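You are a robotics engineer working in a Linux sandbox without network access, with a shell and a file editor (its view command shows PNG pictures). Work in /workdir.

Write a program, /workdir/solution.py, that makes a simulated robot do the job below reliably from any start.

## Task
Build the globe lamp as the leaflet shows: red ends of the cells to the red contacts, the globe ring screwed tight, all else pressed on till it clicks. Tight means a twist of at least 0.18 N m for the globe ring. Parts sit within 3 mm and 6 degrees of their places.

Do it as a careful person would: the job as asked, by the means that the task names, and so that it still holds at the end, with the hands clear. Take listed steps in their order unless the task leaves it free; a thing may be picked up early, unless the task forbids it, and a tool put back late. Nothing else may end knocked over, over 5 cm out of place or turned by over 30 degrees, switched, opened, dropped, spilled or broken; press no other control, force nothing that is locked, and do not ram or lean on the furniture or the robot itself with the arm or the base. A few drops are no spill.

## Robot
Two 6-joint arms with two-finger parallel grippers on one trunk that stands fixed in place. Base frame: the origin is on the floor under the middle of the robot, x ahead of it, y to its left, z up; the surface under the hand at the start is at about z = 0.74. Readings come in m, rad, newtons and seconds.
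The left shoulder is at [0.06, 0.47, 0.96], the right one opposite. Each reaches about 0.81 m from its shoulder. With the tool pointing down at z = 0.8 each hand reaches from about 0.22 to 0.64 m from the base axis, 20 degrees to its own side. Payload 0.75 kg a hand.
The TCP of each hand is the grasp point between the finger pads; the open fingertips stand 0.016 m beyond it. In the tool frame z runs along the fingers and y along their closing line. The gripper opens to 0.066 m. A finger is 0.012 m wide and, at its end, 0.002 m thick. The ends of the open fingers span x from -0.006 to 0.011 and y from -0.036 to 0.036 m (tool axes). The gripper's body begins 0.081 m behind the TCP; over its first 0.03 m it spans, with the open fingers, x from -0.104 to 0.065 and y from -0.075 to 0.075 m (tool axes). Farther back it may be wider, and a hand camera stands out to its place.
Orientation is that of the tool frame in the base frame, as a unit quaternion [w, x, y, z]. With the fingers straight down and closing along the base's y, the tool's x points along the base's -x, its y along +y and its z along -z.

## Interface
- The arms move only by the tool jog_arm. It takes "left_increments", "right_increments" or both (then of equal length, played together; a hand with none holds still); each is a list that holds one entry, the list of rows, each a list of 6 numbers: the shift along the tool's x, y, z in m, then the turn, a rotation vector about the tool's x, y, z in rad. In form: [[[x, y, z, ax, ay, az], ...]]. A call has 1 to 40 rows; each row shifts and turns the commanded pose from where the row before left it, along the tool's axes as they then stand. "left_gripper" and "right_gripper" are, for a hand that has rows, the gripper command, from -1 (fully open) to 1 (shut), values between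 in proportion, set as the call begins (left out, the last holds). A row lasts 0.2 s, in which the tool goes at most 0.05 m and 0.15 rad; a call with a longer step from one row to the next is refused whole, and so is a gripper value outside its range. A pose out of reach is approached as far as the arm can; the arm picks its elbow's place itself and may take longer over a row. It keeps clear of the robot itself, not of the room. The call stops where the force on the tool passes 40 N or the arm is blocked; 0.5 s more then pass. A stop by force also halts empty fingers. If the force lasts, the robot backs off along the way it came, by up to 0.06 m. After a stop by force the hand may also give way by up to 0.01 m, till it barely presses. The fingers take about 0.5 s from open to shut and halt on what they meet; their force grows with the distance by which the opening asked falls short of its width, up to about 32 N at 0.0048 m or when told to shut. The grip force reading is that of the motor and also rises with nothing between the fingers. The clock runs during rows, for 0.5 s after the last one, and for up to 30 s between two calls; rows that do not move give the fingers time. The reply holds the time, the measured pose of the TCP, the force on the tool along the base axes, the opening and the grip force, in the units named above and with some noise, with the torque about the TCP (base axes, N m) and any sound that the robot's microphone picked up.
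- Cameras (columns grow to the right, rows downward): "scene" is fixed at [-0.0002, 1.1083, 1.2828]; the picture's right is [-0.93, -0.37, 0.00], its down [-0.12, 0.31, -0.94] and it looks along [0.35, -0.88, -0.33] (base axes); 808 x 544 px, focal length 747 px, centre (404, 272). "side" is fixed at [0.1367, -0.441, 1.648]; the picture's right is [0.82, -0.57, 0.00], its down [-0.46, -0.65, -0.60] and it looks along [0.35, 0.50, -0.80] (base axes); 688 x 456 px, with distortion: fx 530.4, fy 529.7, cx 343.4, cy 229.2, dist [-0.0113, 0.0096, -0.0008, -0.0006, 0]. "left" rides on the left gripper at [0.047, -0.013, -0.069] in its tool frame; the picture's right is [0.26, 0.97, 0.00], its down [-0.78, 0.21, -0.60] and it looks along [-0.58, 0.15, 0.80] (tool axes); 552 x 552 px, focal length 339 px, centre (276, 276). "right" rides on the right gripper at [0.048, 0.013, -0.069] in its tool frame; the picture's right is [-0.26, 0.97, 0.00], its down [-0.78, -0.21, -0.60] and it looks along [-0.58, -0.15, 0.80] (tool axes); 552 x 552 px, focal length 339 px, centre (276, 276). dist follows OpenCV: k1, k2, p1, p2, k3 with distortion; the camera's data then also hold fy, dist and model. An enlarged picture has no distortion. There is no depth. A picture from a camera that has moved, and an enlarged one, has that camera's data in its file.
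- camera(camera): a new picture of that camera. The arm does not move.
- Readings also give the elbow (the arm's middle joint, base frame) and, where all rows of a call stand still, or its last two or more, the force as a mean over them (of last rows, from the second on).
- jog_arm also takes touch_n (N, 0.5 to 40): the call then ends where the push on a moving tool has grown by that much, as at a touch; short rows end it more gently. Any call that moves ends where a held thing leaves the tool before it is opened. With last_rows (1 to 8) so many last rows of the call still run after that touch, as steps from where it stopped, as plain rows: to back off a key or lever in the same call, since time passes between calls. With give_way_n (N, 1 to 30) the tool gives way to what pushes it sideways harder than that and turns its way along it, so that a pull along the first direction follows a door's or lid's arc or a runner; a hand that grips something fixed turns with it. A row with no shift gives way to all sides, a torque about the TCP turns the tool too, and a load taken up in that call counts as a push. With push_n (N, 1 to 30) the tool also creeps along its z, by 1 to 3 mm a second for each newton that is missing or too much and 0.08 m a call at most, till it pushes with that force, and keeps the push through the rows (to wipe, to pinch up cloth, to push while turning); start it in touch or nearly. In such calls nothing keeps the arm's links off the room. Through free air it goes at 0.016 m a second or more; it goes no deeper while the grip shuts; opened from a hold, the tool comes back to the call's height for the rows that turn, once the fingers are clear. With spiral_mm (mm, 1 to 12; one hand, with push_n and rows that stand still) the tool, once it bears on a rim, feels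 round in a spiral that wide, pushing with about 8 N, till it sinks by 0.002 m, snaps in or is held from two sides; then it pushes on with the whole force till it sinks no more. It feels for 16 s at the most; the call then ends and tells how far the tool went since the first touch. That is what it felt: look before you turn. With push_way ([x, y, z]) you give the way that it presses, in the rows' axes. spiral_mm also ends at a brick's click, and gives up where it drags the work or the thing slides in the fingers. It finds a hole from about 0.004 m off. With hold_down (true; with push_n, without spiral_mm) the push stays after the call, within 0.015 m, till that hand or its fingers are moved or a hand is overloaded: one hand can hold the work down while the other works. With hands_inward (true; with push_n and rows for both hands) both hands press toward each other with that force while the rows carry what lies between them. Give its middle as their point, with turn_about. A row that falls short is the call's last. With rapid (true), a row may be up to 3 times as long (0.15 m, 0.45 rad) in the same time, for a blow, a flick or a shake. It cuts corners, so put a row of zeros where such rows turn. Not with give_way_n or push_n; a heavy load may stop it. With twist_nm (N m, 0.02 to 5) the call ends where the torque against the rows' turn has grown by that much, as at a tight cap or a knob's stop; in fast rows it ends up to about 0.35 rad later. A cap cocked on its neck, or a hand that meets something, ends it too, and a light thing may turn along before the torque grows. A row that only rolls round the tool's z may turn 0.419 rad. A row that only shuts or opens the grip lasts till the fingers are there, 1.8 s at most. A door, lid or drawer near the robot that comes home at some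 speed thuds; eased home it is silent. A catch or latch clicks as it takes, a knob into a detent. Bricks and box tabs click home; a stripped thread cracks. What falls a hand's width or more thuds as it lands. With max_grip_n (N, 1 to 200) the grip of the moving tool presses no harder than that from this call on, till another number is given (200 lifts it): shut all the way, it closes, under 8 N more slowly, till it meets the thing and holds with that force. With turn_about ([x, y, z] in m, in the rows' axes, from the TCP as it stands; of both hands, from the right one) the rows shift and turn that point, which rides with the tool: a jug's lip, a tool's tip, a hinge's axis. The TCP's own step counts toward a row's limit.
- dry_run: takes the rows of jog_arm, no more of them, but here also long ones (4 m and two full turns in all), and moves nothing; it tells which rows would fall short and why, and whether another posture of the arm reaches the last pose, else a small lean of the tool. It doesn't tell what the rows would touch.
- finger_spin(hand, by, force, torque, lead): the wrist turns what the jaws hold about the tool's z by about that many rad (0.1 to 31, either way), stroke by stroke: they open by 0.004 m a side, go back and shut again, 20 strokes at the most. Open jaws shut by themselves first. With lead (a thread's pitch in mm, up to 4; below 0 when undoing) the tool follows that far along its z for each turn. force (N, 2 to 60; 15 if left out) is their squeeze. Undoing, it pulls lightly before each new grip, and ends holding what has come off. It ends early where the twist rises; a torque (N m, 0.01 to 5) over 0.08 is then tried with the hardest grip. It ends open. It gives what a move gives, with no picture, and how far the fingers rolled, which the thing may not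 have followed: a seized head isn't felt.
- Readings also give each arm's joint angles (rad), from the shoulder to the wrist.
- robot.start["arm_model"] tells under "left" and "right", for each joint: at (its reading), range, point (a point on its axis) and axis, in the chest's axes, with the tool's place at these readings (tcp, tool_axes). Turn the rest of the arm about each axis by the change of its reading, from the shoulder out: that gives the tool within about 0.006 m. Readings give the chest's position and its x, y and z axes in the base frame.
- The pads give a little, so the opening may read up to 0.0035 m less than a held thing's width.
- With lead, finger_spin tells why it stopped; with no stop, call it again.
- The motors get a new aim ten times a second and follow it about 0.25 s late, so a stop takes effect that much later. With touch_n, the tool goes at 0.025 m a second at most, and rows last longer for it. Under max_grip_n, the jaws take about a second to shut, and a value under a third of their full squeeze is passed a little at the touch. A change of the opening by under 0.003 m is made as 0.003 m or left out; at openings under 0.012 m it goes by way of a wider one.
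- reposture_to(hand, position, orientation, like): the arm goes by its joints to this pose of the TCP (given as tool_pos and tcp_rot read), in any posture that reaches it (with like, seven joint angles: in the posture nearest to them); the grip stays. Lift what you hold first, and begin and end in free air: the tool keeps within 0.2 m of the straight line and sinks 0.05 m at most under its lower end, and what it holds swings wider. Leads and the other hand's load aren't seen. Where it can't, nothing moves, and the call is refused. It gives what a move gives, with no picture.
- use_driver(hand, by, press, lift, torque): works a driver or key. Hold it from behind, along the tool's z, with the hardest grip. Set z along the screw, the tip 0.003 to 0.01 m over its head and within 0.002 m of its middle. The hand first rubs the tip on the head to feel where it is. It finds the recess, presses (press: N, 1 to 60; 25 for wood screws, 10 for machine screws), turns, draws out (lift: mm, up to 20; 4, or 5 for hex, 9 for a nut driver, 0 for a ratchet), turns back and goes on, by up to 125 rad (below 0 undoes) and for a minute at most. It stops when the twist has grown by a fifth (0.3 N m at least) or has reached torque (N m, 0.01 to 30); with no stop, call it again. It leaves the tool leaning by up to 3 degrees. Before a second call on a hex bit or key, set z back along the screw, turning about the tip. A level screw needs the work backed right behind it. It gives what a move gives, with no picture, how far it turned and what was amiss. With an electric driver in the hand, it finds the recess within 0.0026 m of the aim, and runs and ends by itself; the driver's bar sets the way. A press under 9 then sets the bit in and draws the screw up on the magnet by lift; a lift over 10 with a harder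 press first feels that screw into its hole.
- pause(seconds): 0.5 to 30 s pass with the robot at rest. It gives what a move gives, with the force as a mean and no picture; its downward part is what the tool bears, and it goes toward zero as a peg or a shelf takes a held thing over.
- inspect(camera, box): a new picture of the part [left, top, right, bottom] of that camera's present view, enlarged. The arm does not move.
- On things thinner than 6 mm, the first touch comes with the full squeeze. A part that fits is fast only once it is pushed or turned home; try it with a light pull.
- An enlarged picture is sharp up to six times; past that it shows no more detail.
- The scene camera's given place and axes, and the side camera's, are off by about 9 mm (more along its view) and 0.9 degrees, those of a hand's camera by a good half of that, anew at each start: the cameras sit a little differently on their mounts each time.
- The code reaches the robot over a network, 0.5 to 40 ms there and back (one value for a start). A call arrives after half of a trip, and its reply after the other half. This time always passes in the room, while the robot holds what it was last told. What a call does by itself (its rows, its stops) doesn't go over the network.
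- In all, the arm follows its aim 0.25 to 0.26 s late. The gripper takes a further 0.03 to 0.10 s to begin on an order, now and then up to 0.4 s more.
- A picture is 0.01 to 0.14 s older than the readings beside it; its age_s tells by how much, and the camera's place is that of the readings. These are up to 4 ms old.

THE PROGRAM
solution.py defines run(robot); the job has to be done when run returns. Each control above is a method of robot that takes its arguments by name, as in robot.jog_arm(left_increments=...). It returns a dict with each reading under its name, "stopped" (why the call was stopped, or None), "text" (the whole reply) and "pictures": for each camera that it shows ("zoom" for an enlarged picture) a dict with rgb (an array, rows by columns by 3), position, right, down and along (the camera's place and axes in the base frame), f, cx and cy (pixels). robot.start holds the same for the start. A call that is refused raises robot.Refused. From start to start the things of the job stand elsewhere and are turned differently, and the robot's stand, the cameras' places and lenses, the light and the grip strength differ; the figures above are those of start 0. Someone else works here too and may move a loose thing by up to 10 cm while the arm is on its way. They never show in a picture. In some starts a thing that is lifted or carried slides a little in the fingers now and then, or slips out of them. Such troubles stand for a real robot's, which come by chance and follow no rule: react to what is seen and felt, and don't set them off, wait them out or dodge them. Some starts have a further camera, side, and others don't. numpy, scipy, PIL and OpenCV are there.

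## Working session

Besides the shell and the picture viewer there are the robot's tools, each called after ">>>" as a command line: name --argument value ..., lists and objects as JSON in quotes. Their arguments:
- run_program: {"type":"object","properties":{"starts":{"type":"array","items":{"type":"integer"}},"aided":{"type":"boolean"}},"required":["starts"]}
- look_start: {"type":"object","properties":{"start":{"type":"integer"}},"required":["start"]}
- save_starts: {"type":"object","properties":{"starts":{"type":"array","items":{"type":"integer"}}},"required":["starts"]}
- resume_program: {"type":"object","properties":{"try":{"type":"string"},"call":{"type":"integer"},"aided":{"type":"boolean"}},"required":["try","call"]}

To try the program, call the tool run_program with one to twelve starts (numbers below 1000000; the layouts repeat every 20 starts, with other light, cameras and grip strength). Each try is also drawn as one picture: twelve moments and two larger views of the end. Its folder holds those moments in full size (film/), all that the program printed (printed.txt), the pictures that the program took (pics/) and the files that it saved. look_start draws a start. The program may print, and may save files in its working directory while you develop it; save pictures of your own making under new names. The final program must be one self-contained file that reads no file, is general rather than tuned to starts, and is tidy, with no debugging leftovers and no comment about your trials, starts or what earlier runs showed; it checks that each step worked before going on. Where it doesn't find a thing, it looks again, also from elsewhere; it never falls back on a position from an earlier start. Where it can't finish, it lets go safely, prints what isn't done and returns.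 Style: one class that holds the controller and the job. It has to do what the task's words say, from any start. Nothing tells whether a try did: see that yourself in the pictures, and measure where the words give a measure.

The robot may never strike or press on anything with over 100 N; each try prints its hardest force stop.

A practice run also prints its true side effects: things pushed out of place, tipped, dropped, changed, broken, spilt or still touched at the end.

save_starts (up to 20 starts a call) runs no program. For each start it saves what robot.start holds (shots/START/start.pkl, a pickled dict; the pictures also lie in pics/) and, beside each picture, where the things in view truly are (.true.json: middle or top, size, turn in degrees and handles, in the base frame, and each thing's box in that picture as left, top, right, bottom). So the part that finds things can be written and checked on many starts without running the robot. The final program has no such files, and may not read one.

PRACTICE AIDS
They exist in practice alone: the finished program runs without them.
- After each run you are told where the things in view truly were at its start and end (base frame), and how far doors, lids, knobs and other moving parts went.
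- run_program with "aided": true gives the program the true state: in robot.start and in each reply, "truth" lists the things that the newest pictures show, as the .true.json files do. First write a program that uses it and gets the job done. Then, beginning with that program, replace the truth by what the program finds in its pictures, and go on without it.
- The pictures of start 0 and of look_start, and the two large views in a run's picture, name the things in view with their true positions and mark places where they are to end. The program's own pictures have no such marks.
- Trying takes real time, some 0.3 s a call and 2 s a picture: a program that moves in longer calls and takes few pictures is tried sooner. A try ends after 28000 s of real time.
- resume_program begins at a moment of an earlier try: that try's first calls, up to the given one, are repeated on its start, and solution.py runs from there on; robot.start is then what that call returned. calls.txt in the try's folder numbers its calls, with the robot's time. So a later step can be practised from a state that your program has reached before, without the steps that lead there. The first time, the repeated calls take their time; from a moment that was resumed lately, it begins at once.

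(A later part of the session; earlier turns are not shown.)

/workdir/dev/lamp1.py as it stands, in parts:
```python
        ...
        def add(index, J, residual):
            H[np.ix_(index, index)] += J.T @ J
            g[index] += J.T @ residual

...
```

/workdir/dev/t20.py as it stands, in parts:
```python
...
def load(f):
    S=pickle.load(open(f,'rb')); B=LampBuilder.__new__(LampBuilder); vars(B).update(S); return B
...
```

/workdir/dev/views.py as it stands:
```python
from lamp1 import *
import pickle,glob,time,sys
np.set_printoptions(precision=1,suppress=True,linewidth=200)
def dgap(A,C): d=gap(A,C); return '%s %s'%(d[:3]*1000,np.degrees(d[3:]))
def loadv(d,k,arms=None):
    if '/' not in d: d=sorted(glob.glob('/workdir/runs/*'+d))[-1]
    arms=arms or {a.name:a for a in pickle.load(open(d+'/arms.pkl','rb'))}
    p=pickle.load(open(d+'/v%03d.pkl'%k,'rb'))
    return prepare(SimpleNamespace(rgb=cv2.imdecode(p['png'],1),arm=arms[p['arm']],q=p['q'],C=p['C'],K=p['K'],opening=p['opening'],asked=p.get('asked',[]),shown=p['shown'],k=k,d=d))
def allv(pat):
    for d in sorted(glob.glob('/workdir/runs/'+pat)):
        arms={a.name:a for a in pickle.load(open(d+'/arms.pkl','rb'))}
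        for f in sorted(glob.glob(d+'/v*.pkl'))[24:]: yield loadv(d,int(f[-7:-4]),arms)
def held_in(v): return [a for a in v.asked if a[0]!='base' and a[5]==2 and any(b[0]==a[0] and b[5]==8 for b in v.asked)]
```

```bash
cd /workdir; sed -n 1440,1937p solution.py
```

```text
            points.append(apply(inv(arm.held), box_of(arm.load.mesh, 0.014)))
        return headroom(self.room(arm.load)[10], placed(tools, np.vstack(points)))

    def cross(self, arm, T):
        """Goes up, over everything, and down to T."""
        path, now = [self.joints(arm)], self.tool(arm)
        way = np.array([true_chain(arm, q)[0] for q in path + line(arm, path[0], T, 0.015)])
        top = (way[:, 2, 3] - self.clearance(arm, way)).max() + (0.06 if arm.load is self.base else 0.018)
        if not arm.load and np.linalg.norm((T - now)[:2, 3]) > 0.05:
            top = max(top, TABLE + 0.115)
        for stop in (aloft(arm, now, top), aloft(arm, T, top), T):
            if np.abs(gap(stop, true_chain(arm, path[-1])[0])).max() > 0.002:
                path += line(arm, path[-1], stop, 0.028 if arm.load else 0.04)
        self.follow(arm, path[1:] or path)

    def park(self, arm):
        T = survey_poses(arm)[0]
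        if np.abs(gap(T, self.tool(arm))[:3]).max() > 0.03:
            self.cross(arm, T)

    def travel(self, arm, T):
        for other in self.arms:
            if other is not arm:
                self.park(other)
        self.cross(arm, T)

    def grip(self, arm, opening):
        self.send(arm, [arm.aim], **{arm.name + "_gripper": float(np.clip(1 - 2 * opening / FULL_OPENING, -1, 1))})

    def bear(self, arm, T, point, force, depth, entry=np.inf):
        """Takes a point of the tool step by step down the vertical through where T puts it, till it bears with a
        force, something clicks, or it is a depth beyond. Held up above an entry height, it doesn't push firmly.
        Gives the height at which it ends."""
        lags, heights = arm.lags.copy(), [np.inf]
        try:
            for _ in range(45):
                now, axes, points = true_chain(arm, self.joints(arm))
                height, push = apply(now - T, point)[2], self.reading(arm, "ft_force")[2]
                entering = height < entry or MM < heights[-1] - height < 3 * MM
                missing = (force if entering else min(force, STEADY_PUSH)) - push
                heights.append(height)
                if self.clicked or missing < 1 or height < -depth:
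                    break
                if height < 0 or (heights[-2] - height < 0.7 * MM and push > 4):
                    self.settle(arm, raised(T, height), point, 0.7, 1)
                    lead = -twists(axes, points, apply(now, point))[2] * min(missing, 4) / STIFFNESS
                    arm.lags = arm.lags + lead
                    if not self.send(arm, [arm.aim + lead / 2, arm.aim + lead]):
                        break
                elif 18 * MM < height < heights[1] - 8 * MM:
                    self.glide(arm, raised(T, height - 10 * MM), 0.004)
                else:
                    self.settle(arm, raised(T, height - 2.5 * MM), point, 0.5, 1)
                    self.settle(arm, raised(T, apply(self.tool(arm) - T, point)[2]), point, 1.1, 2)
        finally:
            arm.lags = lags
        return heights[-1]

    def relax(self, arm):
        self.send(arm, np.linspace(arm.aim, self.joints(arm) + arm.lags.mean(0), 4)[1:])

    # ------------------------------------------------------------ seeing

    def scene(self, without=None):
        return [(thing.mesh, thing.T) for thing in self.things if not thing.lost and thing is not without]

    def room(self, without=None):
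        return room_in([(thing.mesh, thing.T) for thing in self.things
                        if thing.T is not None and thing is not without and not self.holder(thing)])

    def holder(self, thing):
        return next((arm for arm in self.arms if arm.load is thing), None)

    @staticmethod
    def lose(thing, reason):
        thing.lost = True
        raise RuntimeError(f"the {thing.kind} {reason}")

    def look(self, arm):
        picture = self.robot.camera(camera=arm.name)["pictures"][arm.name]
        q, f = solve_joints(arm, self.read_camera(picture) @ inv(arm.mount), self.joints(arm), chain), picture["f"]
        return SimpleNamespace(rgb=np.array(picture["rgb"]), arm=arm, q=q, C=camera_model(arm, q)[0],
                               K=np.array([[f, 0, picture["cx"] - 0.5], [0, f, picture["cy"] - 0.5], [0, 0, 1]]),
                               opening=self.reading(arm, "opening"))

    def see(self, arm):
        """A new view, in which the hand's load and the things on the table are checked."""
        view = prepare(self.look(arm))
        if arm.load and not arm.load.lost:
            self.see_load(arm, view)
        self.notice_missing([view])
        return view

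    def see_load(self, arm, view):
        """Notes how the load now sits in the fingers, and what it hides."""
        thing, tool = arm.load, true_chain(arm, view.q)[0]
        thing.T = tool @ inv(arm.held)
        if in_sight(view, thing, self.scene(thing)):
            T, quality = match_held(view, thing, tool, self.scene(thing))
            if quality < 0.8 * GOOD_MATCH:
                self.lose(thing, "is not seen in the fingers")
            thing.T, arm.held = T, inv(T) @ tool
        view.free &= clear_of(view, [(thing.mesh, thing.T)])

    def notice_missing(self, views):
        """Marks as lost each resting part that is gone from the newest view of its place."""
        for thing in self.loose():
            if not thing.lost and not self.holder(thing):
                others = self.scene(thing)
                view = next((view for view in views[::-1] if in_sight(view, thing, others)), None)
                thing.lost = view is not None and agreement([view], thing.mesh, thing.T, others) < 0.12

    def fits(self, thing, views, search):
        """Whether a resting thing is seen near where it is thought to be; notes its exact pose."""
        if level(thing.T) and abs(thing.T[2, 3] - TABLE) < 3 * MM:
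            thing.T = flat(*thing.T[:2, 3], heading(thing.T))
        T, quality = match_resting(views, thing, self.scene(thing), search)
        if quality > GOOD_MATCH:
            thing.T, thing.lost = loop_turned(views, T) if thing.kind == "hat" else T, False
        return quality > GOOD_MATCH

    def refit(self, thing, views, search=6):
        if not self.fits(thing, views, search):
            self.lose(thing, "is not where it was")

    def spot(self, thing, views):
        """Looks for a thing all over the views."""
        thing.fallen = thing.handled and thing is not self.base
        if thing.fallen:
            T, quality = locate_fallen(views, thing, self.scene(thing))
        else:
            T, quality = locate(views, thing, PARTS[thing.kind].rests, self.scene(thing))
        if quality > GOOD_MATCH:
            thing.T = loop_turned(nearest_views(views, T[:3, 3]), T) if thing.kind == "hat" else T
            thing.lost = False
            if thing.kind == "cell" and not thing.handled and T[2, 3] > TABLE + 14 * MM:
                self.things.append(new_thing("cell rest", flat(*T[:2, 3], np.arctan2(T[1, 2], T[0, 2]))))

    def find(self, thing):
        """Looks for a lost thing from ever more places, beginning near where it last was."""
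        last = (0.45, 0, TABLE) if thing.T is None else thing.T[:3, 3]
        places = [(arm, T) for arm in self.arms for T in survey_poses(arm)]
        places.sort(key=lambda place: np.linalg.norm((apply(place[1], (-0.06, 0, 0.2)) - last)[:2]))
        views = []
        for first, end in ((0, 3), (3, 8), (8, len(places))):
            for arm, T in sorted(places[first:end], key=lambda place: place[0].side):
                self.travel(arm, raised(T, max(0.04 - self.clearance(arm, T), 0.04)))
                views.append(self.see(arm))
            of_base = [view for view in views if in_sight(view, self.base, [], 140)] if not self.base.lost else []
            if of_base and not self.holder(self.base):
                self.refit(self.base, of_base[-3:])
            self.spot(thing, views)
            if not thing.lost:
                return
        raise RuntimeError(f"the {thing.kind} is nowhere to be seen")

    def survey(self):
        """Looks over the table with both hands, learns the arms' errors, and finds what lies there."""
        views = []
        for arm in self.arms:
            arm.errors = np.zeros(len(ERROR_SPREAD))
            for T in survey_poses(arm):
                self.travel(arm, T)
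                views.append(self.look(arm))
            arm.table_colour = table_colour(views[-len(SURVEY):])
        if not calibrate(self.arms, views) < 0.8 * MM:
            raise RuntimeError("the pictures of the table don't agree")
        views = [prepare(view) for view in views]
        facing_robot = np.radians(np.arange(-150, -30, 2))
        score, motion = sweep([halved(view) for view in views], leaflet_probes(), facing_robot, [])
        if score > GOOD_MATCH:
            self.things.append(new_thing("leaflet", motion @ lies()))
        self.things += [self.base, *map(new_thing, ("cover", "globe", "hat", "cell", "cell", "ring", "stick"))]
        stand = new_thing("wooden ring")
        for thing in self.things + [stand]:
            if thing.lost:
                self.spot(thing, views)
        if not stand.lost:
            self.things.append(stand)
        self.notice_missing(views)
        return True

    # ------------------------------------------------------------ handling

    def pick(self, thing, move):
        """Takes a thing up, unless a close look shows that the grip has to be planned anew."""
        arm, planned = move.arm, thing.T
        thing.failed_approaches.append(move.tool)
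        self.grip(arm, FULL_OPENING)
        self.travel(arm, above(thing, move.tool))
        self.refit(thing, [self.see(arm)])
        if alike(thing.T, planned):
            self.glide(arm, above(thing, thing.T @ inv(planned) @ move.tool, 0.009), 0.012)
            self.refit(thing, [self.see(arm)], 2)
        if not alike(thing.T, planned):
            return
        tool, thing.handled = thing.T @ inv(planned) @ move.tool, True
        self.grip(arm, opening_for(move.width, move.play))
        self.glide(arm, tool, 0.009)
        self.settle(arm, tool, PAD, 1)
        self.grip(arm, 0)
        if not -5 * MM < self.reading(arm, "opening") - move.width < 3 * MM:
            self.grip(arm, opening_for(max(move.width, self.reading(arm, "opening"))))
            self.glide(arm, above(thing, tool), 0.012)
            self.lose(thing, "was missed")
        off = inv(self.tool(arm)) @ tool
        arm.held = arm.first_held = move.held @ inv(pose(off[:3, 3] * (1, 0, 1), rotvec(off) * Y))
        arm.load, arm.width, arm.bare_lags, arm.origin = thing, move.width, arm.lags.copy(), thing.T
        self.glide(arm, raised(self.tool(arm), 0.03), 0.01)
        self.see(arm)
        self.check_grip(arm)
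        thing.failed_approaches.clear()

    def check_grip(self, arm):
        """Gives up a grip in which the load has slid or swung; each new grip on it is allowed a little more."""
        slip = slip_of(arm) / (1 + len(arm.load.failed_grips) / 3)
        if np.linalg.norm(slip[:3]) > 4.5 * MM or abs(slip[4]) > 0.17:
            self.lose(arm.load, "has moved in the fingers")

    @staticmethod
    def unload(arm):
        thing, arm.load, arm.lags = arm.load, None, arm.bare_lags
        return thing

    def release(self, arm):
        """Lets the load go where it is, and draws the hand clear of it."""
        thing = self.unload(arm)
        self.grip(arm, letting_go(arm.width))
        self.glide(arm, above(thing, self.tool(arm)), 0.01)
        self.grip(arm, FULL_OPENING)

    def set_down(self, arm, goal):
        thing = arm.load
        self.travel(arm, raised(goal @ unswung(arm), 0.02))
        self.see(arm)
        arm.lags = arm.bare_lags
        self.glide(arm, raised(goal @ unswung(arm), -MM), 0.005, free=False)
        self.relax(arm)
        thing.T = goal
        thing.fallen &= thing.lost
        self.release(arm)
        self.refit(thing, [self.see(arm)])

    def put_back(self, arm):
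        """Empties the hand: whatever is still between the fingers goes back to where it was taken from."""
        arm.load.lost = True
        arm.load.failed_grips.append(arm.first_held)
        self.grip(arm, 0)
        if self.reading(arm, "opening") > 1.5 * MM:
            self.set_down(arm, arm.origin)
        else:
            self.unload(arm)
            self.glide(arm, raised(self.tool(arm), 0.04), 0.012)
            self.grip(arm, FULL_OPENING)

    def look_past(self, arm, search):
        """Checks the base's pose in a new view, unless the load hides too much of it; tells whether it could."""
        view, base = self.see(arm), self.base
        if arm.load.kind == "cover" or not in_sight(view, base, [], 140):
            return False
        if self.fits(base, [view], search):
            return True
        if agreement([view], base.mesh, base.T, []) < GOOD_MATCH:
            self.lose(base, "is not where it was")
        return False

    def look_around(self, arm):
        """Checks the base's pose from both sides, with the camera turned down where it looks level."""
        over, views = self.tool(arm), []
        for side in (1, -1):
            self.travel(arm, raised(over @ pose(Y * 0.065 * side, Y * 0.55 * (over[2, 0] < -0.7)), 0.03))
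            views.append(self.see(arm))
        self.refit(self.base, views)

    def offer(self, arm, seat, entry):
        """Lets the load down on a seat of the base, and pushes it home once it is below an entry height.
        Gives how far above the seat it ends."""
        spec = PARTS[arm.load.kind]
        self.glide(arm, raised(self.base.T @ seat @ arm.held, max(spec.gate + 4 * MM, 0.02)), 0.007)
        self.look_past(arm, 2)
        self.check_grip(arm)
        tool, middle = self.base.T @ seat @ arm.held, inv(arm.held)[:3, 3]
        self.glide(arm, raised(tool, spec.gate + 2 * MM), 0.005)
        self.settle(arm, raised(tool, spec.gate + MM), middle, 0.5)
        self.clicked = False
        height = self.bear(arm, tool, middle, FIRM_PUSH if spec.press else LIGHT_PUSH, 2.5 * MM, entry)
        self.relax(arm)
        return height

    def insert(self, arm, goal):
        """Brings the load to its seat, pushes it home and lets it go."""
        thing, spec, base = arm.load, PARTS[arm.load.kind], self.base
        seat, hover = inv(base.T) @ goal, top_of(base) + 0.015 - apply(goal, thing.mesh.points)[:, 2].min()
        self.travel(arm, raised(goal @ arm.held, hover))
        if not self.look_past(arm, 6):
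            self.look_around(arm)
        self.glide(arm, raised(base.T @ seat @ arm.held, hover), 0.015)
        heights = []
        for shift in SEAT_SHIFTS:
            heights.append(self.offer(arm, shift @ seat, spec.proud))
            if self.clicked or heights[-1] < spec.proud:
                break
        else:
            self.offer(arm, SEAT_SHIFTS[np.argmin(heights)] @ seat, np.inf)
        thing.T = base.T @ seat
        if not self.clicked:
            self.see(arm)
            miss = gap(thing.T, base.T @ seat)
            if miss[2] > spec.proud or np.hypot(*miss[:2]) > 4 * MM:
                self.glide(arm, raised(self.tool(arm), spec.gate + 0.01 - miss[2]), 0.004, free=False)
                raise RuntimeError(f"the {thing.kind} doesn't enter its seat")
        self.release(arm)
        if spec.press and not self.clicked:
            self.press(thing)
        if thing.kind != "ring":
            self.confirm(arm, thing, seat)
            base.mesh = joined(base.mesh, thing.mesh, seat)
        self.things = [other for other in self.things if other is not thing]

    def press(self, thing):
        """Presses a part home with the fingertips."""
        point, way, opening, _, _ = PARTS[thing.kind].press
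        tools = leaning_tools(closing_axes(way, thing.T), np.radians(np.arange(-24, 25, 8)))
        tools[:, :3, 3] = apply(thing.T, point) - tools[:, :3, :3] @ TIP
        costs = np.array([strain(arm, tools) for arm in self.arms])
        arm, tool = self.arms[costs.min(1).argmin()], tools[costs.min(0).argmin()]
        self.grip(arm, opening)
        self.travel(arm, raised(tool, 0.008))
        self.settle(arm, raised(tool, 0.006), TIP, 1, 6)
        self.bear(arm, tool, TIP, FIRM_PUSH + 3, PARTS[thing.kind].proud + 4 * MM)
        self.relax(arm)
        self.glide(arm, raised(self.tool(arm), 0.04), 0.012)
        self.grip(arm, FULL_OPENING)

    def confirm(self, arm, thing, seat):
        """Checks that a part is seen in its seat, and that it has clicked if it should."""
        view, spec = self.see(arm), PARTS[thing.kind]
        self.refit(self.base, [view], 3)
        thing.T = self.base.T @ seat
        T, quality = match([view], thing, free_to(3, 4), self.scene(thing), 3)
        seated = quality > GOOD_MATCH and np.linalg.norm(gap(T, thing.T)[:3]) < spec.proud + 1.5 * MM
        if not (seated or self.clicked and quality > GOOD_MATCH / 2):
            self.lose(thing, "is not in its seat")
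        if spec.press and not self.clicked:
            raise RuntimeError(f"the {thing.kind} didn't click")

    # ------------------------------------------------------------ the job

    def loose(self, kind=None):
        """The parts that are still to be mounted."""
        return [thing for thing in self.things
                if thing.kind in PARTS and PARTS[thing.kind].seats and kind in (None, thing.kind)]

    def place_base(self):
        """Brings the base to where the hands can work on it; tells whether it is there."""
        base = self.base
        if self.base_spot is not None and level(base.T) and np.linalg.norm(gap(base.T, self.base_spot)[:3]) < 0.03:
            return True
        move, stay = base_move(self.arms, base, self.loose(), self.room)
        if self.holder(base):
            self.set_down(move.arm, move.goal)
        elif move.cost < stay - 1:
            self.pick(base, move)
            return False
        self.base_spot = base.T
        return True

    def mount(self, kind, place=0):
        """Takes the next step of bringing a part to its seat; tells whether it is there."""
        holding = [arm.load for arm in self.arms if arm.load and arm.load.kind == kind]
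        if not holding and kind in ("cell", "cover", "stick") and not self.place_base():
            return False
        seat = PARTS[kind].seats[place]
        plans = [(thing, next_move(self.arms, thing, self.base.T @ seat, self.room(thing)))
                 for thing in holding or self.loose(kind)]
        thing, move = min(plans, key=lambda plan: plan[1].cost - 9 * plan[0].handled)
        if move.cost == np.inf:
            self.lose(thing, "is out of the hands' reach")
        if not holding:
            self.pick(thing, move)
        elif not move.final:
            self.set_down(move.arm, move.goal)
        else:
            self.insert(move.arm, move.goal)
            return True
        return False

    def see_ring(self, arm, ring):
        """Notes where the base and the ring on its neck now are; gives the ring's height on the base."""
        view, last = self.see(arm), ring.T[2, 3] - self.base.T[2, 3]
        view.free, free = view.free & clear_of(view, [(ring.mesh, ring.T)]), view.free
        self.refit(self.base, [view], 8)
        view.free = free
        guesses = [new_thing("ring", self.base.T @ on_neck(height)) for height in (last / MM, *range(35, 101, 13))]
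        T, quality = max((match([view], guess, free_to([0.3, 0.3, 3], 0.5), self.scene(), 2) for guess in guesses),
                         key=lambda found: found[1])
        if quality < GOOD_MATCH:
            raise RuntimeError("the ring is not seen on the neck")
        ring.T = T
        return T[2, 3] - self.base.T[2, 3]

    def stroke(self, arm):
        """Turns the gripped ring as far as the wrist goes, steadying the base; tells whether it got tight."""
        self.clicked = False
        self.bear(arm, raised(self.tool(arm), MM), ORIGIN, STEADY_PUSH, 20 * MM)
        q = self.joints(arm)
        angle, roll = WRIST_ROLL + arm.side * q[5], -arm.side * np.eye(6)[5]
        sunk = solve_joints(arm, raised(self.tool(arm), -1.5 * THREAD_PITCH * angle / (2 * np.pi)), q) - q
        if self.send(arm, np.linspace(arm.aim, arm.aim + roll * angle + sunk, 41)[1:], twist_nm=0.24):
            self.running_twists.append(self.twist(arm))
            return False
        self.bear(arm, raised(self.tool(arm), MM), ORIGIN, STEADY_PUSH, 8 * MM)
        friction, felt = np.clip(np.median(self.running_twists[:3] or 0.15), 0.1, 0.3), [0, 0]
        while len(felt) < 18 and min(felt[-3:]) < AMPLE_TWIST:
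            self.send(arm, [arm.aim + roll * (0.003 if felt[-1] > AMPLE_TWIST else 0.015)])
            felt.append(self.twist(arm) - friction)
        return sorted(felt)[-3] > TIGHT_TWIST

    def tighten(self):
        """Screws the ring down stroke by stroke, and checks that it is tight at the end of its thread."""
        ring = new_thing("ring", self.base.T @ on_neck(34))
        arm = min(self.arms, key=lambda arm: strain(arm, ring_grip(arm, ring.T)))
        wound_back = pose(turn=-Z * WRIST_ROLL)
        self.grip(arm, FULL_OPENING)
        self.travel(arm, raised(ring_grip(arm, ring.T) @ wound_back, 0.095))
        self.see_ring(arm, ring)
        for _ in range(10):
            self.glide(arm, raised(ring_grip(arm, ring.T) @ wound_back, 0.02), 0.03)
            self.see_ring(arm, ring)
            tool = ring_grip(arm, ring.T) @ wound_back
            self.glide(arm, tool, 0.008)
            self.settle(arm, tool, PAD * Z, 0.6)
            self.grip(arm, 0)
            tight = self.stroke(arm)
            self.relax(arm)
            self.grip(arm, FULL_OPENING)
            self.glide(arm, raised(self.tool(arm), 0.022), 0.01)
            home = self.see_ring(arm, ring) < RING_HOME + 1.5 * MM
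            if tight:
                break
        self.glide(arm, raised(self.tool(arm), 0.075), 0.015)
        if not (tight and home):
            raise RuntimeError("the ring is not tight at the end of its thread")
        self.base.mesh = joined(self.base.mesh, ring.mesh, on_neck(RING_HOME / MM))
        return True

    def persist(self, step, *arguments):
        """Repeats a step till it is done, looking anew for whatever went astray and, after every second trouble,
        taking a new grip. Tells whether the step got done."""
        troubles = 0
        for _ in range(40):
            try:
                for arm in self.arms:
                    if arm.load and arm.load.lost:
                        self.put_back(arm)
                for thing in self.things:
                    if thing.lost:
                        self.find(thing)
                if step(*arguments):
                    return True
            except self.mishaps as trouble:
                print("Trouble:", trouble)
                troubles += 1
                if troubles == 10:
                    break
                for arm in self.arms:
                    if arm.load and troubles % 2 == 0:
                        arm.load.lost = True
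        return False

    def withdraw(self, arm):
        """Puts back whatever the hand still holds, and takes it clear of the work."""
        for _ in range(4):
            try:
                if arm.load:
                    self.put_back(arm)
                self.grip(arm, FULL_OPENING)
                return self.park(arm)
            except self.mishaps as trouble:
                print("Trouble:", trouble)

    def build(self):
        steps = {"finding the parts": (self.survey,), "the first cell": (self.mount, "cell", 0),
                 "the second cell": (self.mount, "cell", 1), "the cell cover": (self.mount, "cover"),
                 "the light stick": (self.mount, "stick"), "the globe": (self.mount, "globe"),
                 "the globe ring": (self.mount, "ring"), "tightening the ring": (self.tighten,),
                 "the hat": (self.mount, "hat")}
        for name, step in list(steps.items()):
            if not self.persist(*step):
                break
            del steps[name]
        for arm in self.arms:
            self.withdraw(arm)
        print("Not done: " + ", ".join(steps) if steps else "The lamp is built.")


def run(robot):
    LampBuilder(robot).build()
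```

```bash
cd /workdir; ls runs/044_start116/pics | tail -20; tail -60 runs/044_start116/calls.txt | cut -c1-200; cat dev/pm.py; cat dev/sol_dev.py; ls dev
```

```text
401_left.json
401_left.png
422_left.json
422_left.png
426_left.json
426_left.png
456_left.json
456_left.png
460_left.json
460_left.png
462_left.json
462_left.png
467_left.json
467_left.png
469_left.json
469_left.png
473_left.json
473_left.png
491_left.json
491_left.png
390 701.0 s jog_arm
391 702.0 s jog_arm
392 702.9 s jog_arm
393 703.8 s jog_arm
394 704.7 s jog_arm
395 711.8 s jog_arm
396 712.7 s jog_arm
397 713.6 s jog_arm
398 714.5 s jog_arm
399 715.4 s jog_arm
400 716.3 s jog_arm
401 717.0 s jog_arm
402 717.8 s jog_arm
403 718.5 s jog_arm
404 719.2 s jog_arm
405 719.9 s jog_arm
406 720.6 s jog_arm
407 721.3 s jog_arm
408 722.0 s jog_arm
409 723.2 s jog_arm
410 724.1 s jog_arm
411 725.7 s jog_arm
412 725.7 s camera
413 734.4 s jog_arm
414 735.1 s jog_arm
415 739.3 s jog_arm
416 739.3 s camera
417 740.9 s jog_arm
418 740.9 s camera
419 741.9 s jog_arm
420 744.0 s jog_arm
421 745.5 s jog_arm
422 747.2 s jog_arm
423 747.2 s camera
424 754.2 s jog_arm
425 754.2 s camera
426 758.6 s jog_arm
427 759.9 s jog_arm
428 759.9 s camera
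429 764.7 s jog_arm
430 765.6 s jog_arm
431 766.5 s jog_arm
432 767.4 s jog_arm
433 768.3 s jog_arm
434 769.2 s jog_arm
435 770.1 s jog_arm
436 771.1 s jog_arm
437 772.0 s jog_arm
438 772.9 s jog_arm
439 773.8 s jog_arm
440 774.7 s jog_arm
441 775.6 s jog_arm
442 776.8 s jog_arm
443 777.9 s jog_arm
444 780.2 s jog_arm
445 781.4 s jog_arm
446 781.4 s camera
447 785.8 s jog_arm
448 790.0 s jog_arm
449 790.7 s jog_arm
import sys,glob,cv2,numpy as np,os
d,a,b,cols,size=sys.argv[1],*map(int,sys.argv[2:6]); ims=[]
for f in sorted(glob.glob(f'/workdir/runs/{d}/pics/*.png')):
    n=int(os.path.basename(f).split('_')[0])
    if a<=n<=b: im=cv2.resize(cv2.imread(f),(size,size),interpolation=cv2.INTER_AREA); cv2.putText(im,os.path.basename(f)[:-4],(3,14),0,0.45,(0,255,255),1); ims.append(im)
while len(ims)%cols: ims.append(0*ims[0])
cv2.imwrite('/workdir/dev/a.jpg',np.vstack([np.hstack(ims[i:i+cols]) for i in range(0,len(ims),cols)]))
import sys; sys.path.insert(0,'/workdir/dev')
import harness
def run(robot): harness.run(robot)
__pycache__
a.jpg
a.png
b.jpg
b.png
ba.py
ba2.py
brief.sh
build.sh
cache
cal_all.py
exp.py
f_base.py
f_rest.py
fitk.py
harness.py
inj.sh
inject.py
jd.py
jl.py
job1.py
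jt.py
jt2.py
jt3.py
jt4.py
kin.py
lamp0.py
lamp1.py
lamp_pretidy.py
lay.py
m_left0.jpg
m_left1.jpg
m_right0.jpg
m_right1.jpg
m_scene0.jpg
m_scene1.jpg
m_side0.jpg
m_side1.jpg
mont.py
o1.txt
o16.txt
o2.txt
om.py
p.py
p1.py
p2.py
p3.py
p4.py
part.sh
pm.py
r1.py
seg.sh
sfm.py
shapefit.py
sol_dev.py
stiff.py
sub.py
t1.py
t10.py
t11.py
t12.py
t13.py
t14.py
t15.py
t16.py
t17.py
t18.py
t19.py
t2.py
t20.py
t21.py
t22.py
t23.py
t24.py
t25.py
t26.py
t27.py
t28.py
t29.py
t3.py
t30.py
t31.py
t32.py
t33.py
t34.py
t35.py
t36.py
t37.py
t4.py
t5.py
t6.py
t7.py
t8.py
t9.py
tri.py
tri2.py
unused.py
util.py
views.py
vis.py
```

```bash
cd /workdir/dev; python3 pm.py 044_start116 460 491 3 552; cat harness.py; cat part.sh
```

```text
from lamp1 import *
import lamp1 as L, resource, pickle, os, time, vis, traceback, glob
np.set_printoptions(precision=1,suppress=True,linewidth=200)
DATA=[]; LOG=None; B=None
def log(*a): print('[%d %.0f]'%(B.robot.n,B.reply['clock']),*a,file=LOG,flush=True)
class Spy:
    def __init__(s,robot): s.r=robot; s.start=robot.start; s.Refused=robot.Refused; s.n=0; s.truth=None
    def __getattr__(s,k):
        f=getattr(s.r,k)
        def g(**kw):
            r=f(**kw); s.n+=1
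            extra={k:v for k,v in r.items() if k not in s.start and 'mean force' not in k and 'joints allow' not in k and k not in('pictures','truth','taken','stops so far')}
            if extra: log('   **',k,extra)
            if 'truth' in r: s.truth=r['truth']
            return r
        return g
def fmt(T): return '%s tilt %.1f yaw %.1f'%(T[:3,3]*1000-(0,0,740),np.degrees(np.arccos(np.clip(T[2,2],-1,1))),np.degrees(np.arctan2(T[1,2],T[0,2]) if lying(T) else heading(T)))
def dgap(A,C): d=gap(A,C); return '%s %s'%(d[:3]*1000,np.degrees(d[3:]))
def match2(views,thing,spread,others,search=6):
    T,q=match(views,thing,spread,others,search)
    if hasattr(thing,'kind'):
        log('     match',thing.kind,'pic',[v.k for v in views],'s%d q %.2f col %.2f'%(search,q,agreement(views,thing.mesh,T,others)),dgap(T,thing.T))
        if len(views)==1: views[0].asked.append((thing.kind,thing.mesh,thing.T,spread,others,search,T,q))
        for v in views: v.shown[thing.kind]=v.shown.get(thing.kind) if thing.kind in v.shown and v.shown[thing.kind][2]>q-0.05 else (thing.mesh,T,q)
    return T,q
L.match=match2
def held2(view,thing,tool,others):
    L.match=match
    try: T,q=match_held(view,thing,tool,others)
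    finally: L.match=match2
    log('     held',thing.kind,'pic [%d] q %.2f'%(view.k,q),dgap(T,thing.T),'slid %.1f swung %.0f'%(1000*np.linalg.norm(apply(inv(T)@tool-view.arm.first_held,PAD)),np.degrees(rotvec(inv(view.arm.first_held)@inv(T)@tool)[1])))
    view.asked.append(('held',thing.kind,thing.mesh,thing.T,tool,others,T,q)); view.shown[thing.kind]=(thing.mesh,T,q)
    return T,q
L.match_held=held2
class Dev(LampBuilder):
    k=0; pending=()
    def flush(s,keep=0):
        while len(s.pending)>keep:
            v,s.pending=s.pending[0],s.pending[1:]
            if v.shown: v.free=clear_of(v,fingers_of(v))
            if v.k>24: cv2.imwrite('o%03d.jpg'%v.k,vis.overlay(L,v,[x[:2] for x in v.shown.values()])[:,:,::-1])
            pickle.dump(dict(png=cv2.imencode('.jpg',v.rgb,[1,97,cv2.IMWRITE_JPEG_SAMPLING_FACTOR,0x111111])[1],arm=v.arm.name,q=v.q,C=v.C,K=v.K,opening=v.opening,asked=v.asked,shown={k:x[1:] for k,x in v.shown.items()}),open('v%03d.pkl'%v.k,'wb'))
    def look(s,arm):
        v=super().look(arm); s.k+=1; v.k=s.k; v.shown={}; v.asked=[]; s.pending+=(v,)
        d=gap(true_chain(arm,v.q)[0],s.tool(arm))[:3]*1000
        if abs(d).max()>0.3: log('   crept',d)
        if s.k>24: s.flush(3)
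        return v
    def persist(s,step,*a):
        s.reply=s.robot.pause(seconds=0.5)
        pickle.dump({k:v for k,v in vars(s).items() if k not in('robot','reply','pending')},open('state%d.pkl'%s.robot.n,'wb')); log('==========',step.__name__,a,'checkpoint',s.robot.n)
        return super().persist(step,*a)
    def state(s,a): return '%s tool %s F %s open %.1f'%(a.name,s.tool(a)[:3,3]*1000-(0,0,740),s.reading(a,'ft_force'),s.reading(a,'opening')*1000)
    def send(s,arm,aims,**o):
        r=super().send(arm,aims,**o); DATA.append((s.robot.n,arm.name,arm.aim,s.joints(arm),s.reading(arm,'ft_force'),s.reading(arm,'ft_torque'),arm.lags.copy()))
        if getattr(s,'verbose',0): log('       .',s.state(arm),'twist %.2f q7 %.2f'%(s.twist(arm),s.joints(arm)[5]),*([dgap(s.tool(arm)@inv(arm.held),s.base.T@s.seat)] if arm.load else []))
        return r
    def bear(s,*a,**k):
        old=getattr(s,'verbose',0); s.verbose=1; arm=a[0]; log('   bear',a[3],s.state(arm),*([dgap(s.tool(arm)@inv(arm.held),s.base.T@s.seat)] if arm.load else []))
        try: return super().bear(*a,**k)
        finally: s.verbose=old
    def stroke(s,arm):
        s.verbose=1
        try: return super().stroke(arm)
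        finally: s.verbose=0
    def settle(s,arm,T,point,*a):
        n=s.robot.n; super().settle(arm,T,point,*a); getattr(s,'verbose',0) or log('   settle',s.robot.n-n,dgap(s.tool(arm)@pose(point),T@pose(point)))
    def grip(s,arm,o):
        super().grip(arm,o)
        if o==0: log('   shut',s.state(arm))
    def spot(s,thing,views):
        super().spot(thing,views); log('  spot',thing.kind,len(views),'LOST' if thing.lost else fmt(thing.T))
    def lose(s,thing,reason): log('LOSE',thing.kind,reason); super().lose(thing,reason)
    def see_ring(s,*a): h=super().see_ring(*a); log('   ring height %.1f'%(h*1000),'base',fmt(s.base.T)); return h
    def pick(s,thing,move):
        log('PICK',thing.kind,move.arm.name,'cost %.1f w %.0f lean %.0f>%.0f'%(move.cost,move.width*1000,np.degrees(lean_of(move.tool)),np.degrees(lean_of(move.goal@move.held))),fmt(thing.T),'->',fmt(move.goal)); return super().pick(thing,move)
    def set_down(s,arm,goal): log('SET_DOWN',arm.load.kind,arm.name,'lean %.0f'%np.degrees(lean_of(goal@arm.held)),fmt(goal)); return super().set_down(arm,goal)
    def insert(s,arm,goal): log('INSERT',arm.load.kind,arm.name,'lean %.0f'%np.degrees(lean_of(goal@arm.held)),fmt(goal)); s.seat=inv(s.base.T)@goal; return super().insert(arm,goal)
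    def press(s,thing): log('PRESS',thing.kind); return super().press(thing)
    def offer(s,*a): h=super().offer(*a); log('   OFFER %.1f'%(h*1000),'clicked' if s.clicked else ''); return h
def print2(*a): print(*a); log('SAY',*a)
L.print=print2
def run(robot,resume=None,skip=0,cls=Dev):
    global LOG,B
    LOG=open('log.txt','w'); t0=time.time()
    if resume:
        B=cls.__new__(cls); vars(B).update(pickle.load(open(resume,'rb'))); B.robot=Spy(robot); B.reply=robot.start
        for t in B.things:
            vars(t).setdefault('failed_grips',[]); vars(t).setdefault('handled',False)
            if t.kind!='base': t.mesh=SHAPES[t.kind]
        real=B.persist; count=iter(range(99)); cls.persist0=cls.persist; cls.persist=lambda s,*a: next(count)<skip or cls.persist0(s,*a)
    else: B=cls(Spy(robot))
    try: B.build()
    except Exception: print(traceback.format_exc()[-900:]); log(traceback.format_exc())
    finally: B.flush(); pickle.dump(DATA,open('data.pkl','wb')); pickle.dump(B.arms,open('arms.pkl','wb')); print('calls',B.robot.n,'pics',B.k,'real %.0f cpu %.0f rss %d'%(time.time()-t0,time.process_time(),resource.getrusage(0).ru_maxrss/1024))
awk -v a="$2" -v b="$3" 'index($0,"mount (\047"a){p=1} index($0,b)&&/=====/{p=0} p' /workdir/runs/$1/log.txt | sed -E 's/ +/ /g; s/^\[([0-9]+) [0-9]+\]/\1/; s/(left|right) tool \[[^]]*\] //; s/twist.*q7 [-0-9.]+//; s/\[ /[/g' | grep -v -E "LOSE|crept|s15|s1 " | cut -c1-135
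```

View /workdir/dev/a.jpg

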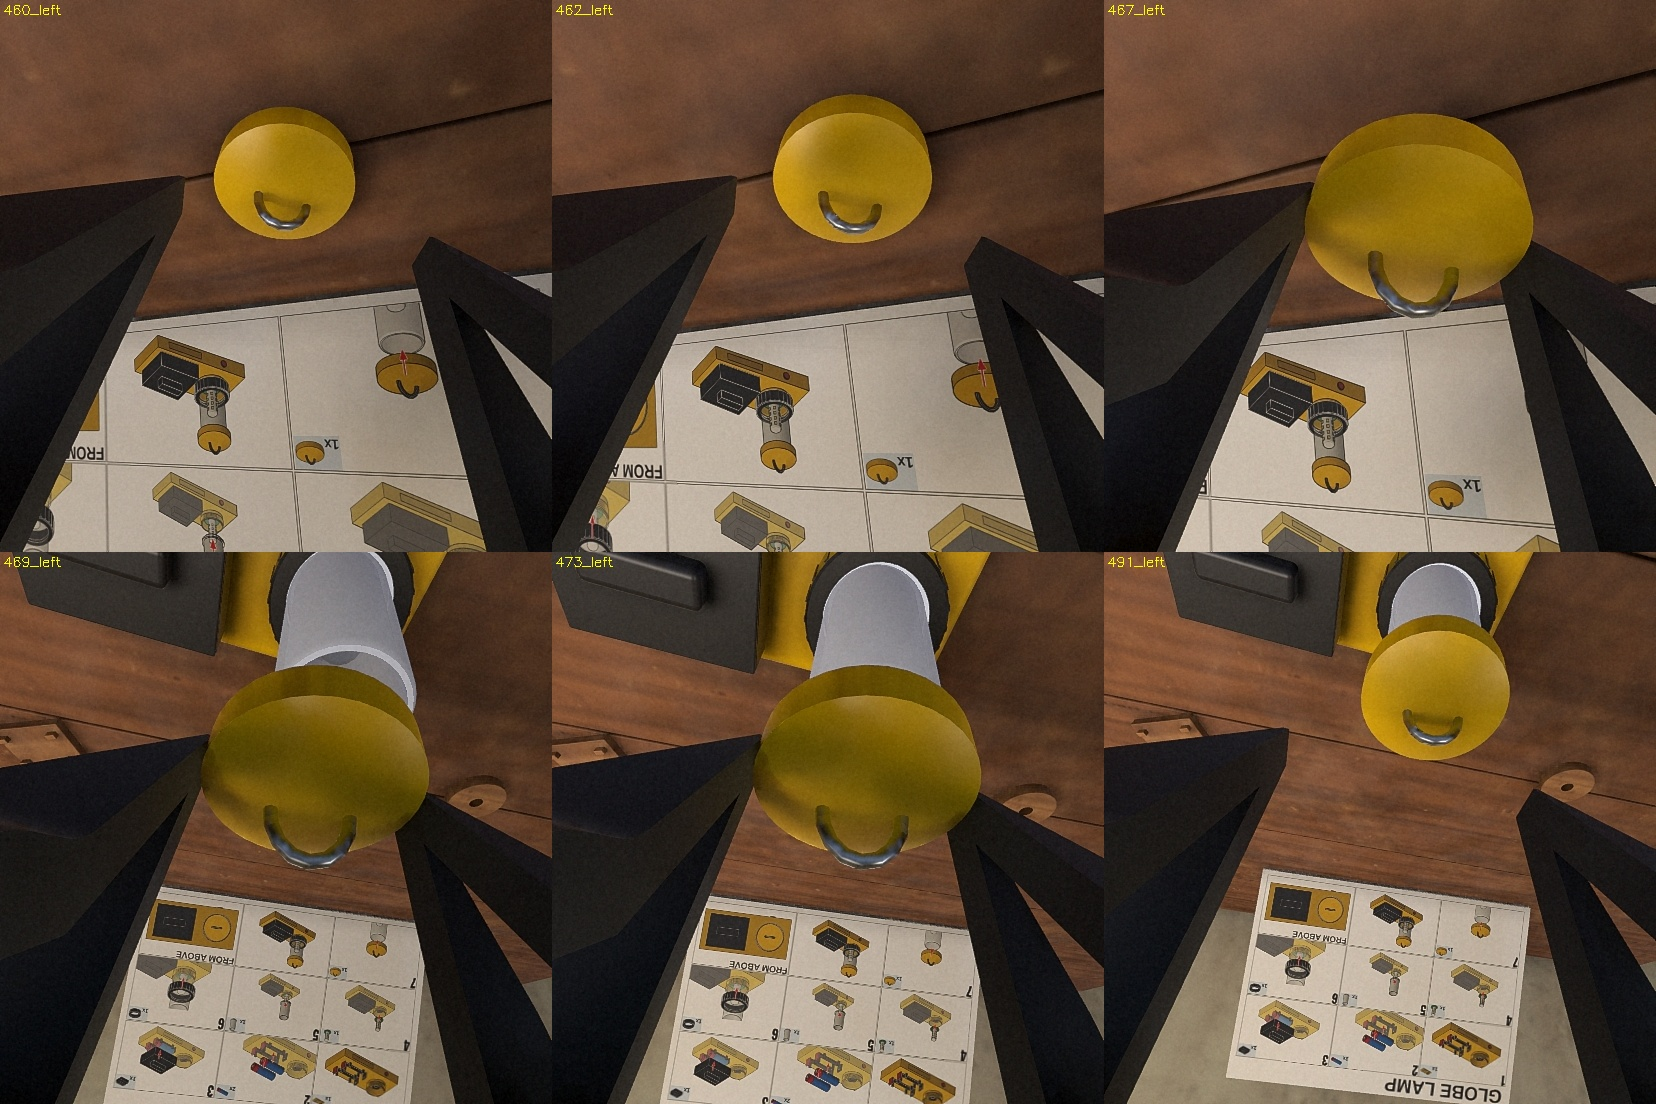

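```bash
cd /workdir; ls runs | tail -40 | tr '\n' ' '; ls runs/043_start112 | grep -v -E "^[ov][0-9]+\.(jpg|pkl)"; ls shots | tr '\n' ' '; ls shots/16 shots/16/pics; cd dev; sh part.sh 043_start112 hat xx | grep -v "^[0-9]* \."; cat vis.py; cat t37.py | head -40
```

```text
037_start90 037_start91 038_start83 038_start84 038_start86 038_start87 039_start80 039_start83 039_start84 039_start86 040_start92 040_start93 040_start94 040_start95 040_start96 040_start97 041_start100 041_start101 041_start102 041_start103 041_start98 041_start99 042_start104 042_start105 042_start106 042_start107 042_start108 042_start109 043_start110 043_start111 043_start112 043_start113 043_start114 043_start115 044_start116 044_start117 044_start118 044_start119 044_start120 044_start121 arms.pkl
calls.txt
data.pkl
film
film.png
log.txt
pics
printed.txt
solution.py
state1.pkl
state105.pkl
state141.pkl
state184.pkl
state226.pkl
state266.pkl
state307.pkl
state397.pkl
state52.pkl
0 1 10 11 12 13 14 15 16 17 18 19 2 3 4 5 6 7 8 9 shots/16:
pics
start.pkl

shots/16/pics:
000_left.json
000_left.png
000_left.true.json
000_right.json
000_right.png
000_right.true.json
000_scene.json
000_scene.png
000_scene.true.json
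000_side.json
000_side.png
000_side.true.json
397 ========== mount ('hat',) checkpoint 397
397 PICK hat left cost 1.4 w 54 lean 24>24 [612.3 164. 0. ] tilt 1.0 yaw 96.8 -> [312.9 -30.6 109. ] tilt 0.1 yaw 93.9
401 match hat pic [80] s6 q 0.96 col 0.97 [-0.2 -0.2 -0.2] [0. 0. -5.3]
403 match hat pic [81] s2 q 0.94 col 0.97 [0.1 0.3 -0. ] [-0. 0. -1.7]
407 settle 2 [0.8 -0.2 0.6] [-0.1 0.2 0.2]
408 shut F [-2.6 2.6 2.6] open 52.9
410 held hat pic [82] q 0.85 [0.1 -0.1 0.2] [-0.3 -0.1 -0.6] slid 0.3 swung 0
410 INSERT hat left lean 24 [312.9 -30.6 109. ] tilt 0.1 yaw 93.9
412 held hat pic [83] q 0.88 [-0.3 0.1 0.4] [0.5 0.6 -0.5] slid 0.6 swung -0
412 match base pic [83] s6 q 0.91 col 0.91 [-0.6 -0.3 -0.2] [0. 0. 0.2]
415 held hat pic [84] q 0.89 [-0.1 0. 0.1] [0.1 0.1 -0.4] slid 0.7 swung -1
415 match base pic [84] s2 q 0.87 col 0.86 [0.1 0. -0. ] [-0. 0. -0.]
419 settle 3 [-0. -0.4 -0.3] [0.1 -0.3 -0.1]
419 bear 34 F [6. -16.4 -4.2] open 52.9 [-0. -0.4 10.7] [0.1 -0.3 -0.1]
424 ** jog_arm {'heard': 'snap'}
425 OFFER 0.7 clicked
429 match base pic [85] s3 q 0.92 col 0.86 [0.2 -0.1 0. ] [-0. -0. 0.1]
429 match hat pic [85] s3 q 0.95 col 0.96 [0.3 -0.1 0.1] [0.2 0.6 -6.6]
432 SAY The lamp is built.
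import cv2,numpy as np
def overlay(L,view,scene,scale=1,gamma=0.75,col=(0,255,0),wire=False):
    im=np.clip(255*(view.rgb/255.)**gamma,0,255).astype(np.uint8)
    if scale!=1: im=cv2.resize(im,None,fx=scale,fy=scale,interpolation=cv2.INTER_CUBIC)
    for k,(m,T) in enumerate(scene):
        p,n,s=L.outline(view,m,T,scene[:k]+scene[k+1:],500)
        for x in (L.project(view,L.apply(T,p))[0]+0.5)*scale-0.5:
            cv2.circle(im,tuple(np.round(x*16).astype(int)),10,col,-1,cv2.LINE_AA,4)
    return im
def crop(L,view,im,mesh,T,scale=1,pad=15):
    px=(L.project(view,L.apply(T,mesh.points))[0])*scale
    a=np.maximum(px.min(0)-pad,0).astype(int);b=np.maximum((px.max(0)+pad).astype(int),a+5)
    o=im[a[1]:b[1],a[0]:b[0]]
    return o if o.size else im
from views import *
import re
for f in sorted(glob.glob('/workdir/runs/0[2-9]*/log.txt')):
    d=f[:-8]
    if '038_' in d or '039_' in d: continue
    for l in open(f):
        m=re.match(r'\[(\d+) .*LOSE (\w+) slipped out',l)
        if m:
            try: arms={a.name:a for a in pickle.load(open(d+'/arms.pkl','rb'))}
            except Exception: continue
            D=pickle.load(open(d+'/data.pkl','rb')); i=[x[0] for x in D].index(int(m[1]))
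            print(d[-12:],m[2],[(true_chain(arms[x[1]],x[3])[0][:3,3]*1000-(0,0,740)).round().tolist() for x in D[i-1:i+1]])
```

```bash
cd /workdir/dev; cat views.py; python3 - <<'E'
import json,glob
for n in range(20):
    r=set()
    for f in glob.glob(f'/workdir/shots/{n}/pics/*.true.json'):
        d=json.load(open(f))
        for t in (d if isinstance(d,list) else d.get('things',d)):
            if 'hat' in str(t.get('name',t)): r.add(str({k:v for k,v in t.items() if k not in('box','size')}))
    print(n,r)
E
```

```text
from lamp1 import *
import pickle,glob,time,sys
np.set_printoptions(precision=1,suppress=True,linewidth=200)
def dgap(A,C): d=gap(A,C); return '%s %s'%(d[:3]*1000,np.degrees(d[3:]))
def loadv(d,k,arms=None):
    if '/' not in d: d=sorted(glob.glob('/workdir/runs/*'+d))[-1]
    arms=arms or {a.name:a for a in pickle.load(open(d+'/arms.pkl','rb'))}
    p=pickle.load(open(d+'/v%03d.pkl'%k,'rb'))
    return prepare(SimpleNamespace(rgb=cv2.imdecode(p['png'],1),arm=arms[p['arm']],q=p['q'],C=p['C'],K=p['K'],opening=p['opening'],asked=p.get('asked',[]),shown=p['shown'],k=k,d=d))
def allv(pat):
    for d in sorted(glob.glob('/workdir/runs/'+pat)):
        arms={a.name:a for a in pickle.load(open(d+'/arms.pkl','rb'))}
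        for f in sorted(glob.glob(d+'/v*.pkl'))[24:]: yield loadv(d,int(f[-7:-4]),arms)
def held_in(v): return [a for a in v.asked if a[0]!='base' and a[5]==2 and any(b[0]==a[0] and b[5]==8 for b in v.asked)]
0 {"{'name': 'lamp hat', 'centre': [0.369, 0.275, 0.756], 'yaw': -161.0, 'tilt': 0, 'foot_top_z': [0.74, 0.773]}"}
1 {"{'name': 'lamp hat', 'centre': [0.437, 0.184, 0.756], 'yaw': 6.0, 'tilt': 0, 'foot_top_z': [0.74, 0.773]}"}
2 {"{'name': 'lamp hat', 'centre': [0.551, 0.077, 0.756], 'yaw': 122.0, 'tilt': 0, 'foot_top_z': [0.74, 0.773]}"}
3 {"{'name': 'lamp hat', 'centre': [0.482, -0.048, 0.756], 'yaw': -38.0, 'tilt': 0, 'foot_top_z': [0.74, 0.773]}"}
4 {"{'name': 'lamp hat', 'centre': [0.54, 0.246, 0.756], 'yaw': -136.0, 'tilt': 0, 'foot_top_z': [0.74, 0.773]}"}
5 {"{'name': 'lamp hat', 'centre': [0.412, 0.274, 0.756], 'yaw': 114.0, 'tilt': 0, 'foot_top_z': [0.74, 0.773]}"}
6 {"{'name': 'lamp hat', 'centre': [0.596, 0.28, 0.756], 'yaw': -47.0, 'tilt': 0, 'foot_top_z': [0.74, 0.773]}"}
7 {"{'name': 'lamp hat', 'centre': [0.326, 0.21, 0.756], 'yaw': 19.0, 'tilt': 0, 'foot_top_z': [0.74, 0.773]}"}
8 {"{'name': 'lamp hat', 'centre': [0.548, 0.325, 0.756], 'yaw': -158.0, 'tilt': 0, 'foot_top_z': [0.74, 0.773]}"}
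9 {"{'name': 'lamp hat', 'centre': [0.657, 0.127, 0.756], 'yaw': 62.0, 'tilt': 0, 'foot_top_z': [0.74, 0.773]}"}
10 {"{'name': 'lamp hat', 'centre': [0.554, 0.077, 0.756], 'yaw': -111.0, 'tilt': 0, 'foot_top_z': [0.74, 0.773]}"}
11 {"{'name': 'lamp hat', 'centre': [0.328, 0.497, 0.756], 'yaw': -43.0, 'tilt': 0, 'foot_top_z': [0.74, 0.773]}"}
12 {"{'name': 'lamp hat', 'centre': [0.617, 0.161, 0.756], 'yaw': -86.0, 'tilt': 0, 'foot_top_z': [0.74, 0.773]}"}
13 {"{'name': 'lamp hat', 'centre': [0.424, 0.017, 0.756], 'yaw': -63.0, 'tilt': 0, 'foot_top_z': [0.74, 0.773]}"}
14 {"{'name': 'lamp hat', 'centre': [0.507, 0.394, 0.756], 'yaw': 121.0, 'tilt': 0, 'foot_top_z': [0.74, 0.773]}"}
15 {"{'name': 'lamp hat', 'centre': [0.64, -0.074, 0.756], 'yaw': -96.0, 'tilt': 0, 'foot_top_z': [0.74, 0.773]}"}
16 {"{'name': 'lamp hat', 'centre': [0.592, 0.258, 0.756], 'yaw': -116.0, 'tilt': 0, 'foot_top_z': [0.74, 0.773]}"}
17 {"{'name': 'lamp hat', 'centre': [0.384, 0.458, 0.756], 'yaw': 91.0, 'tilt': 0, 'foot_top_z': [0.74, 0.773]}"}
18 {"{'name': 'lamp hat', 'centre': [0.291, 0.038, 0.756], 'yaw': -101.0, 'tilt': 0, 'foot_top_z': [0.74, 0.773]}"}
19 {"{'name': 'lamp hat', 'centre': [0.503, 0.353, 0.756], 'yaw': -104.0, 'tilt': 0, 'foot_top_z': [0.74, 0.773]}"}
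```

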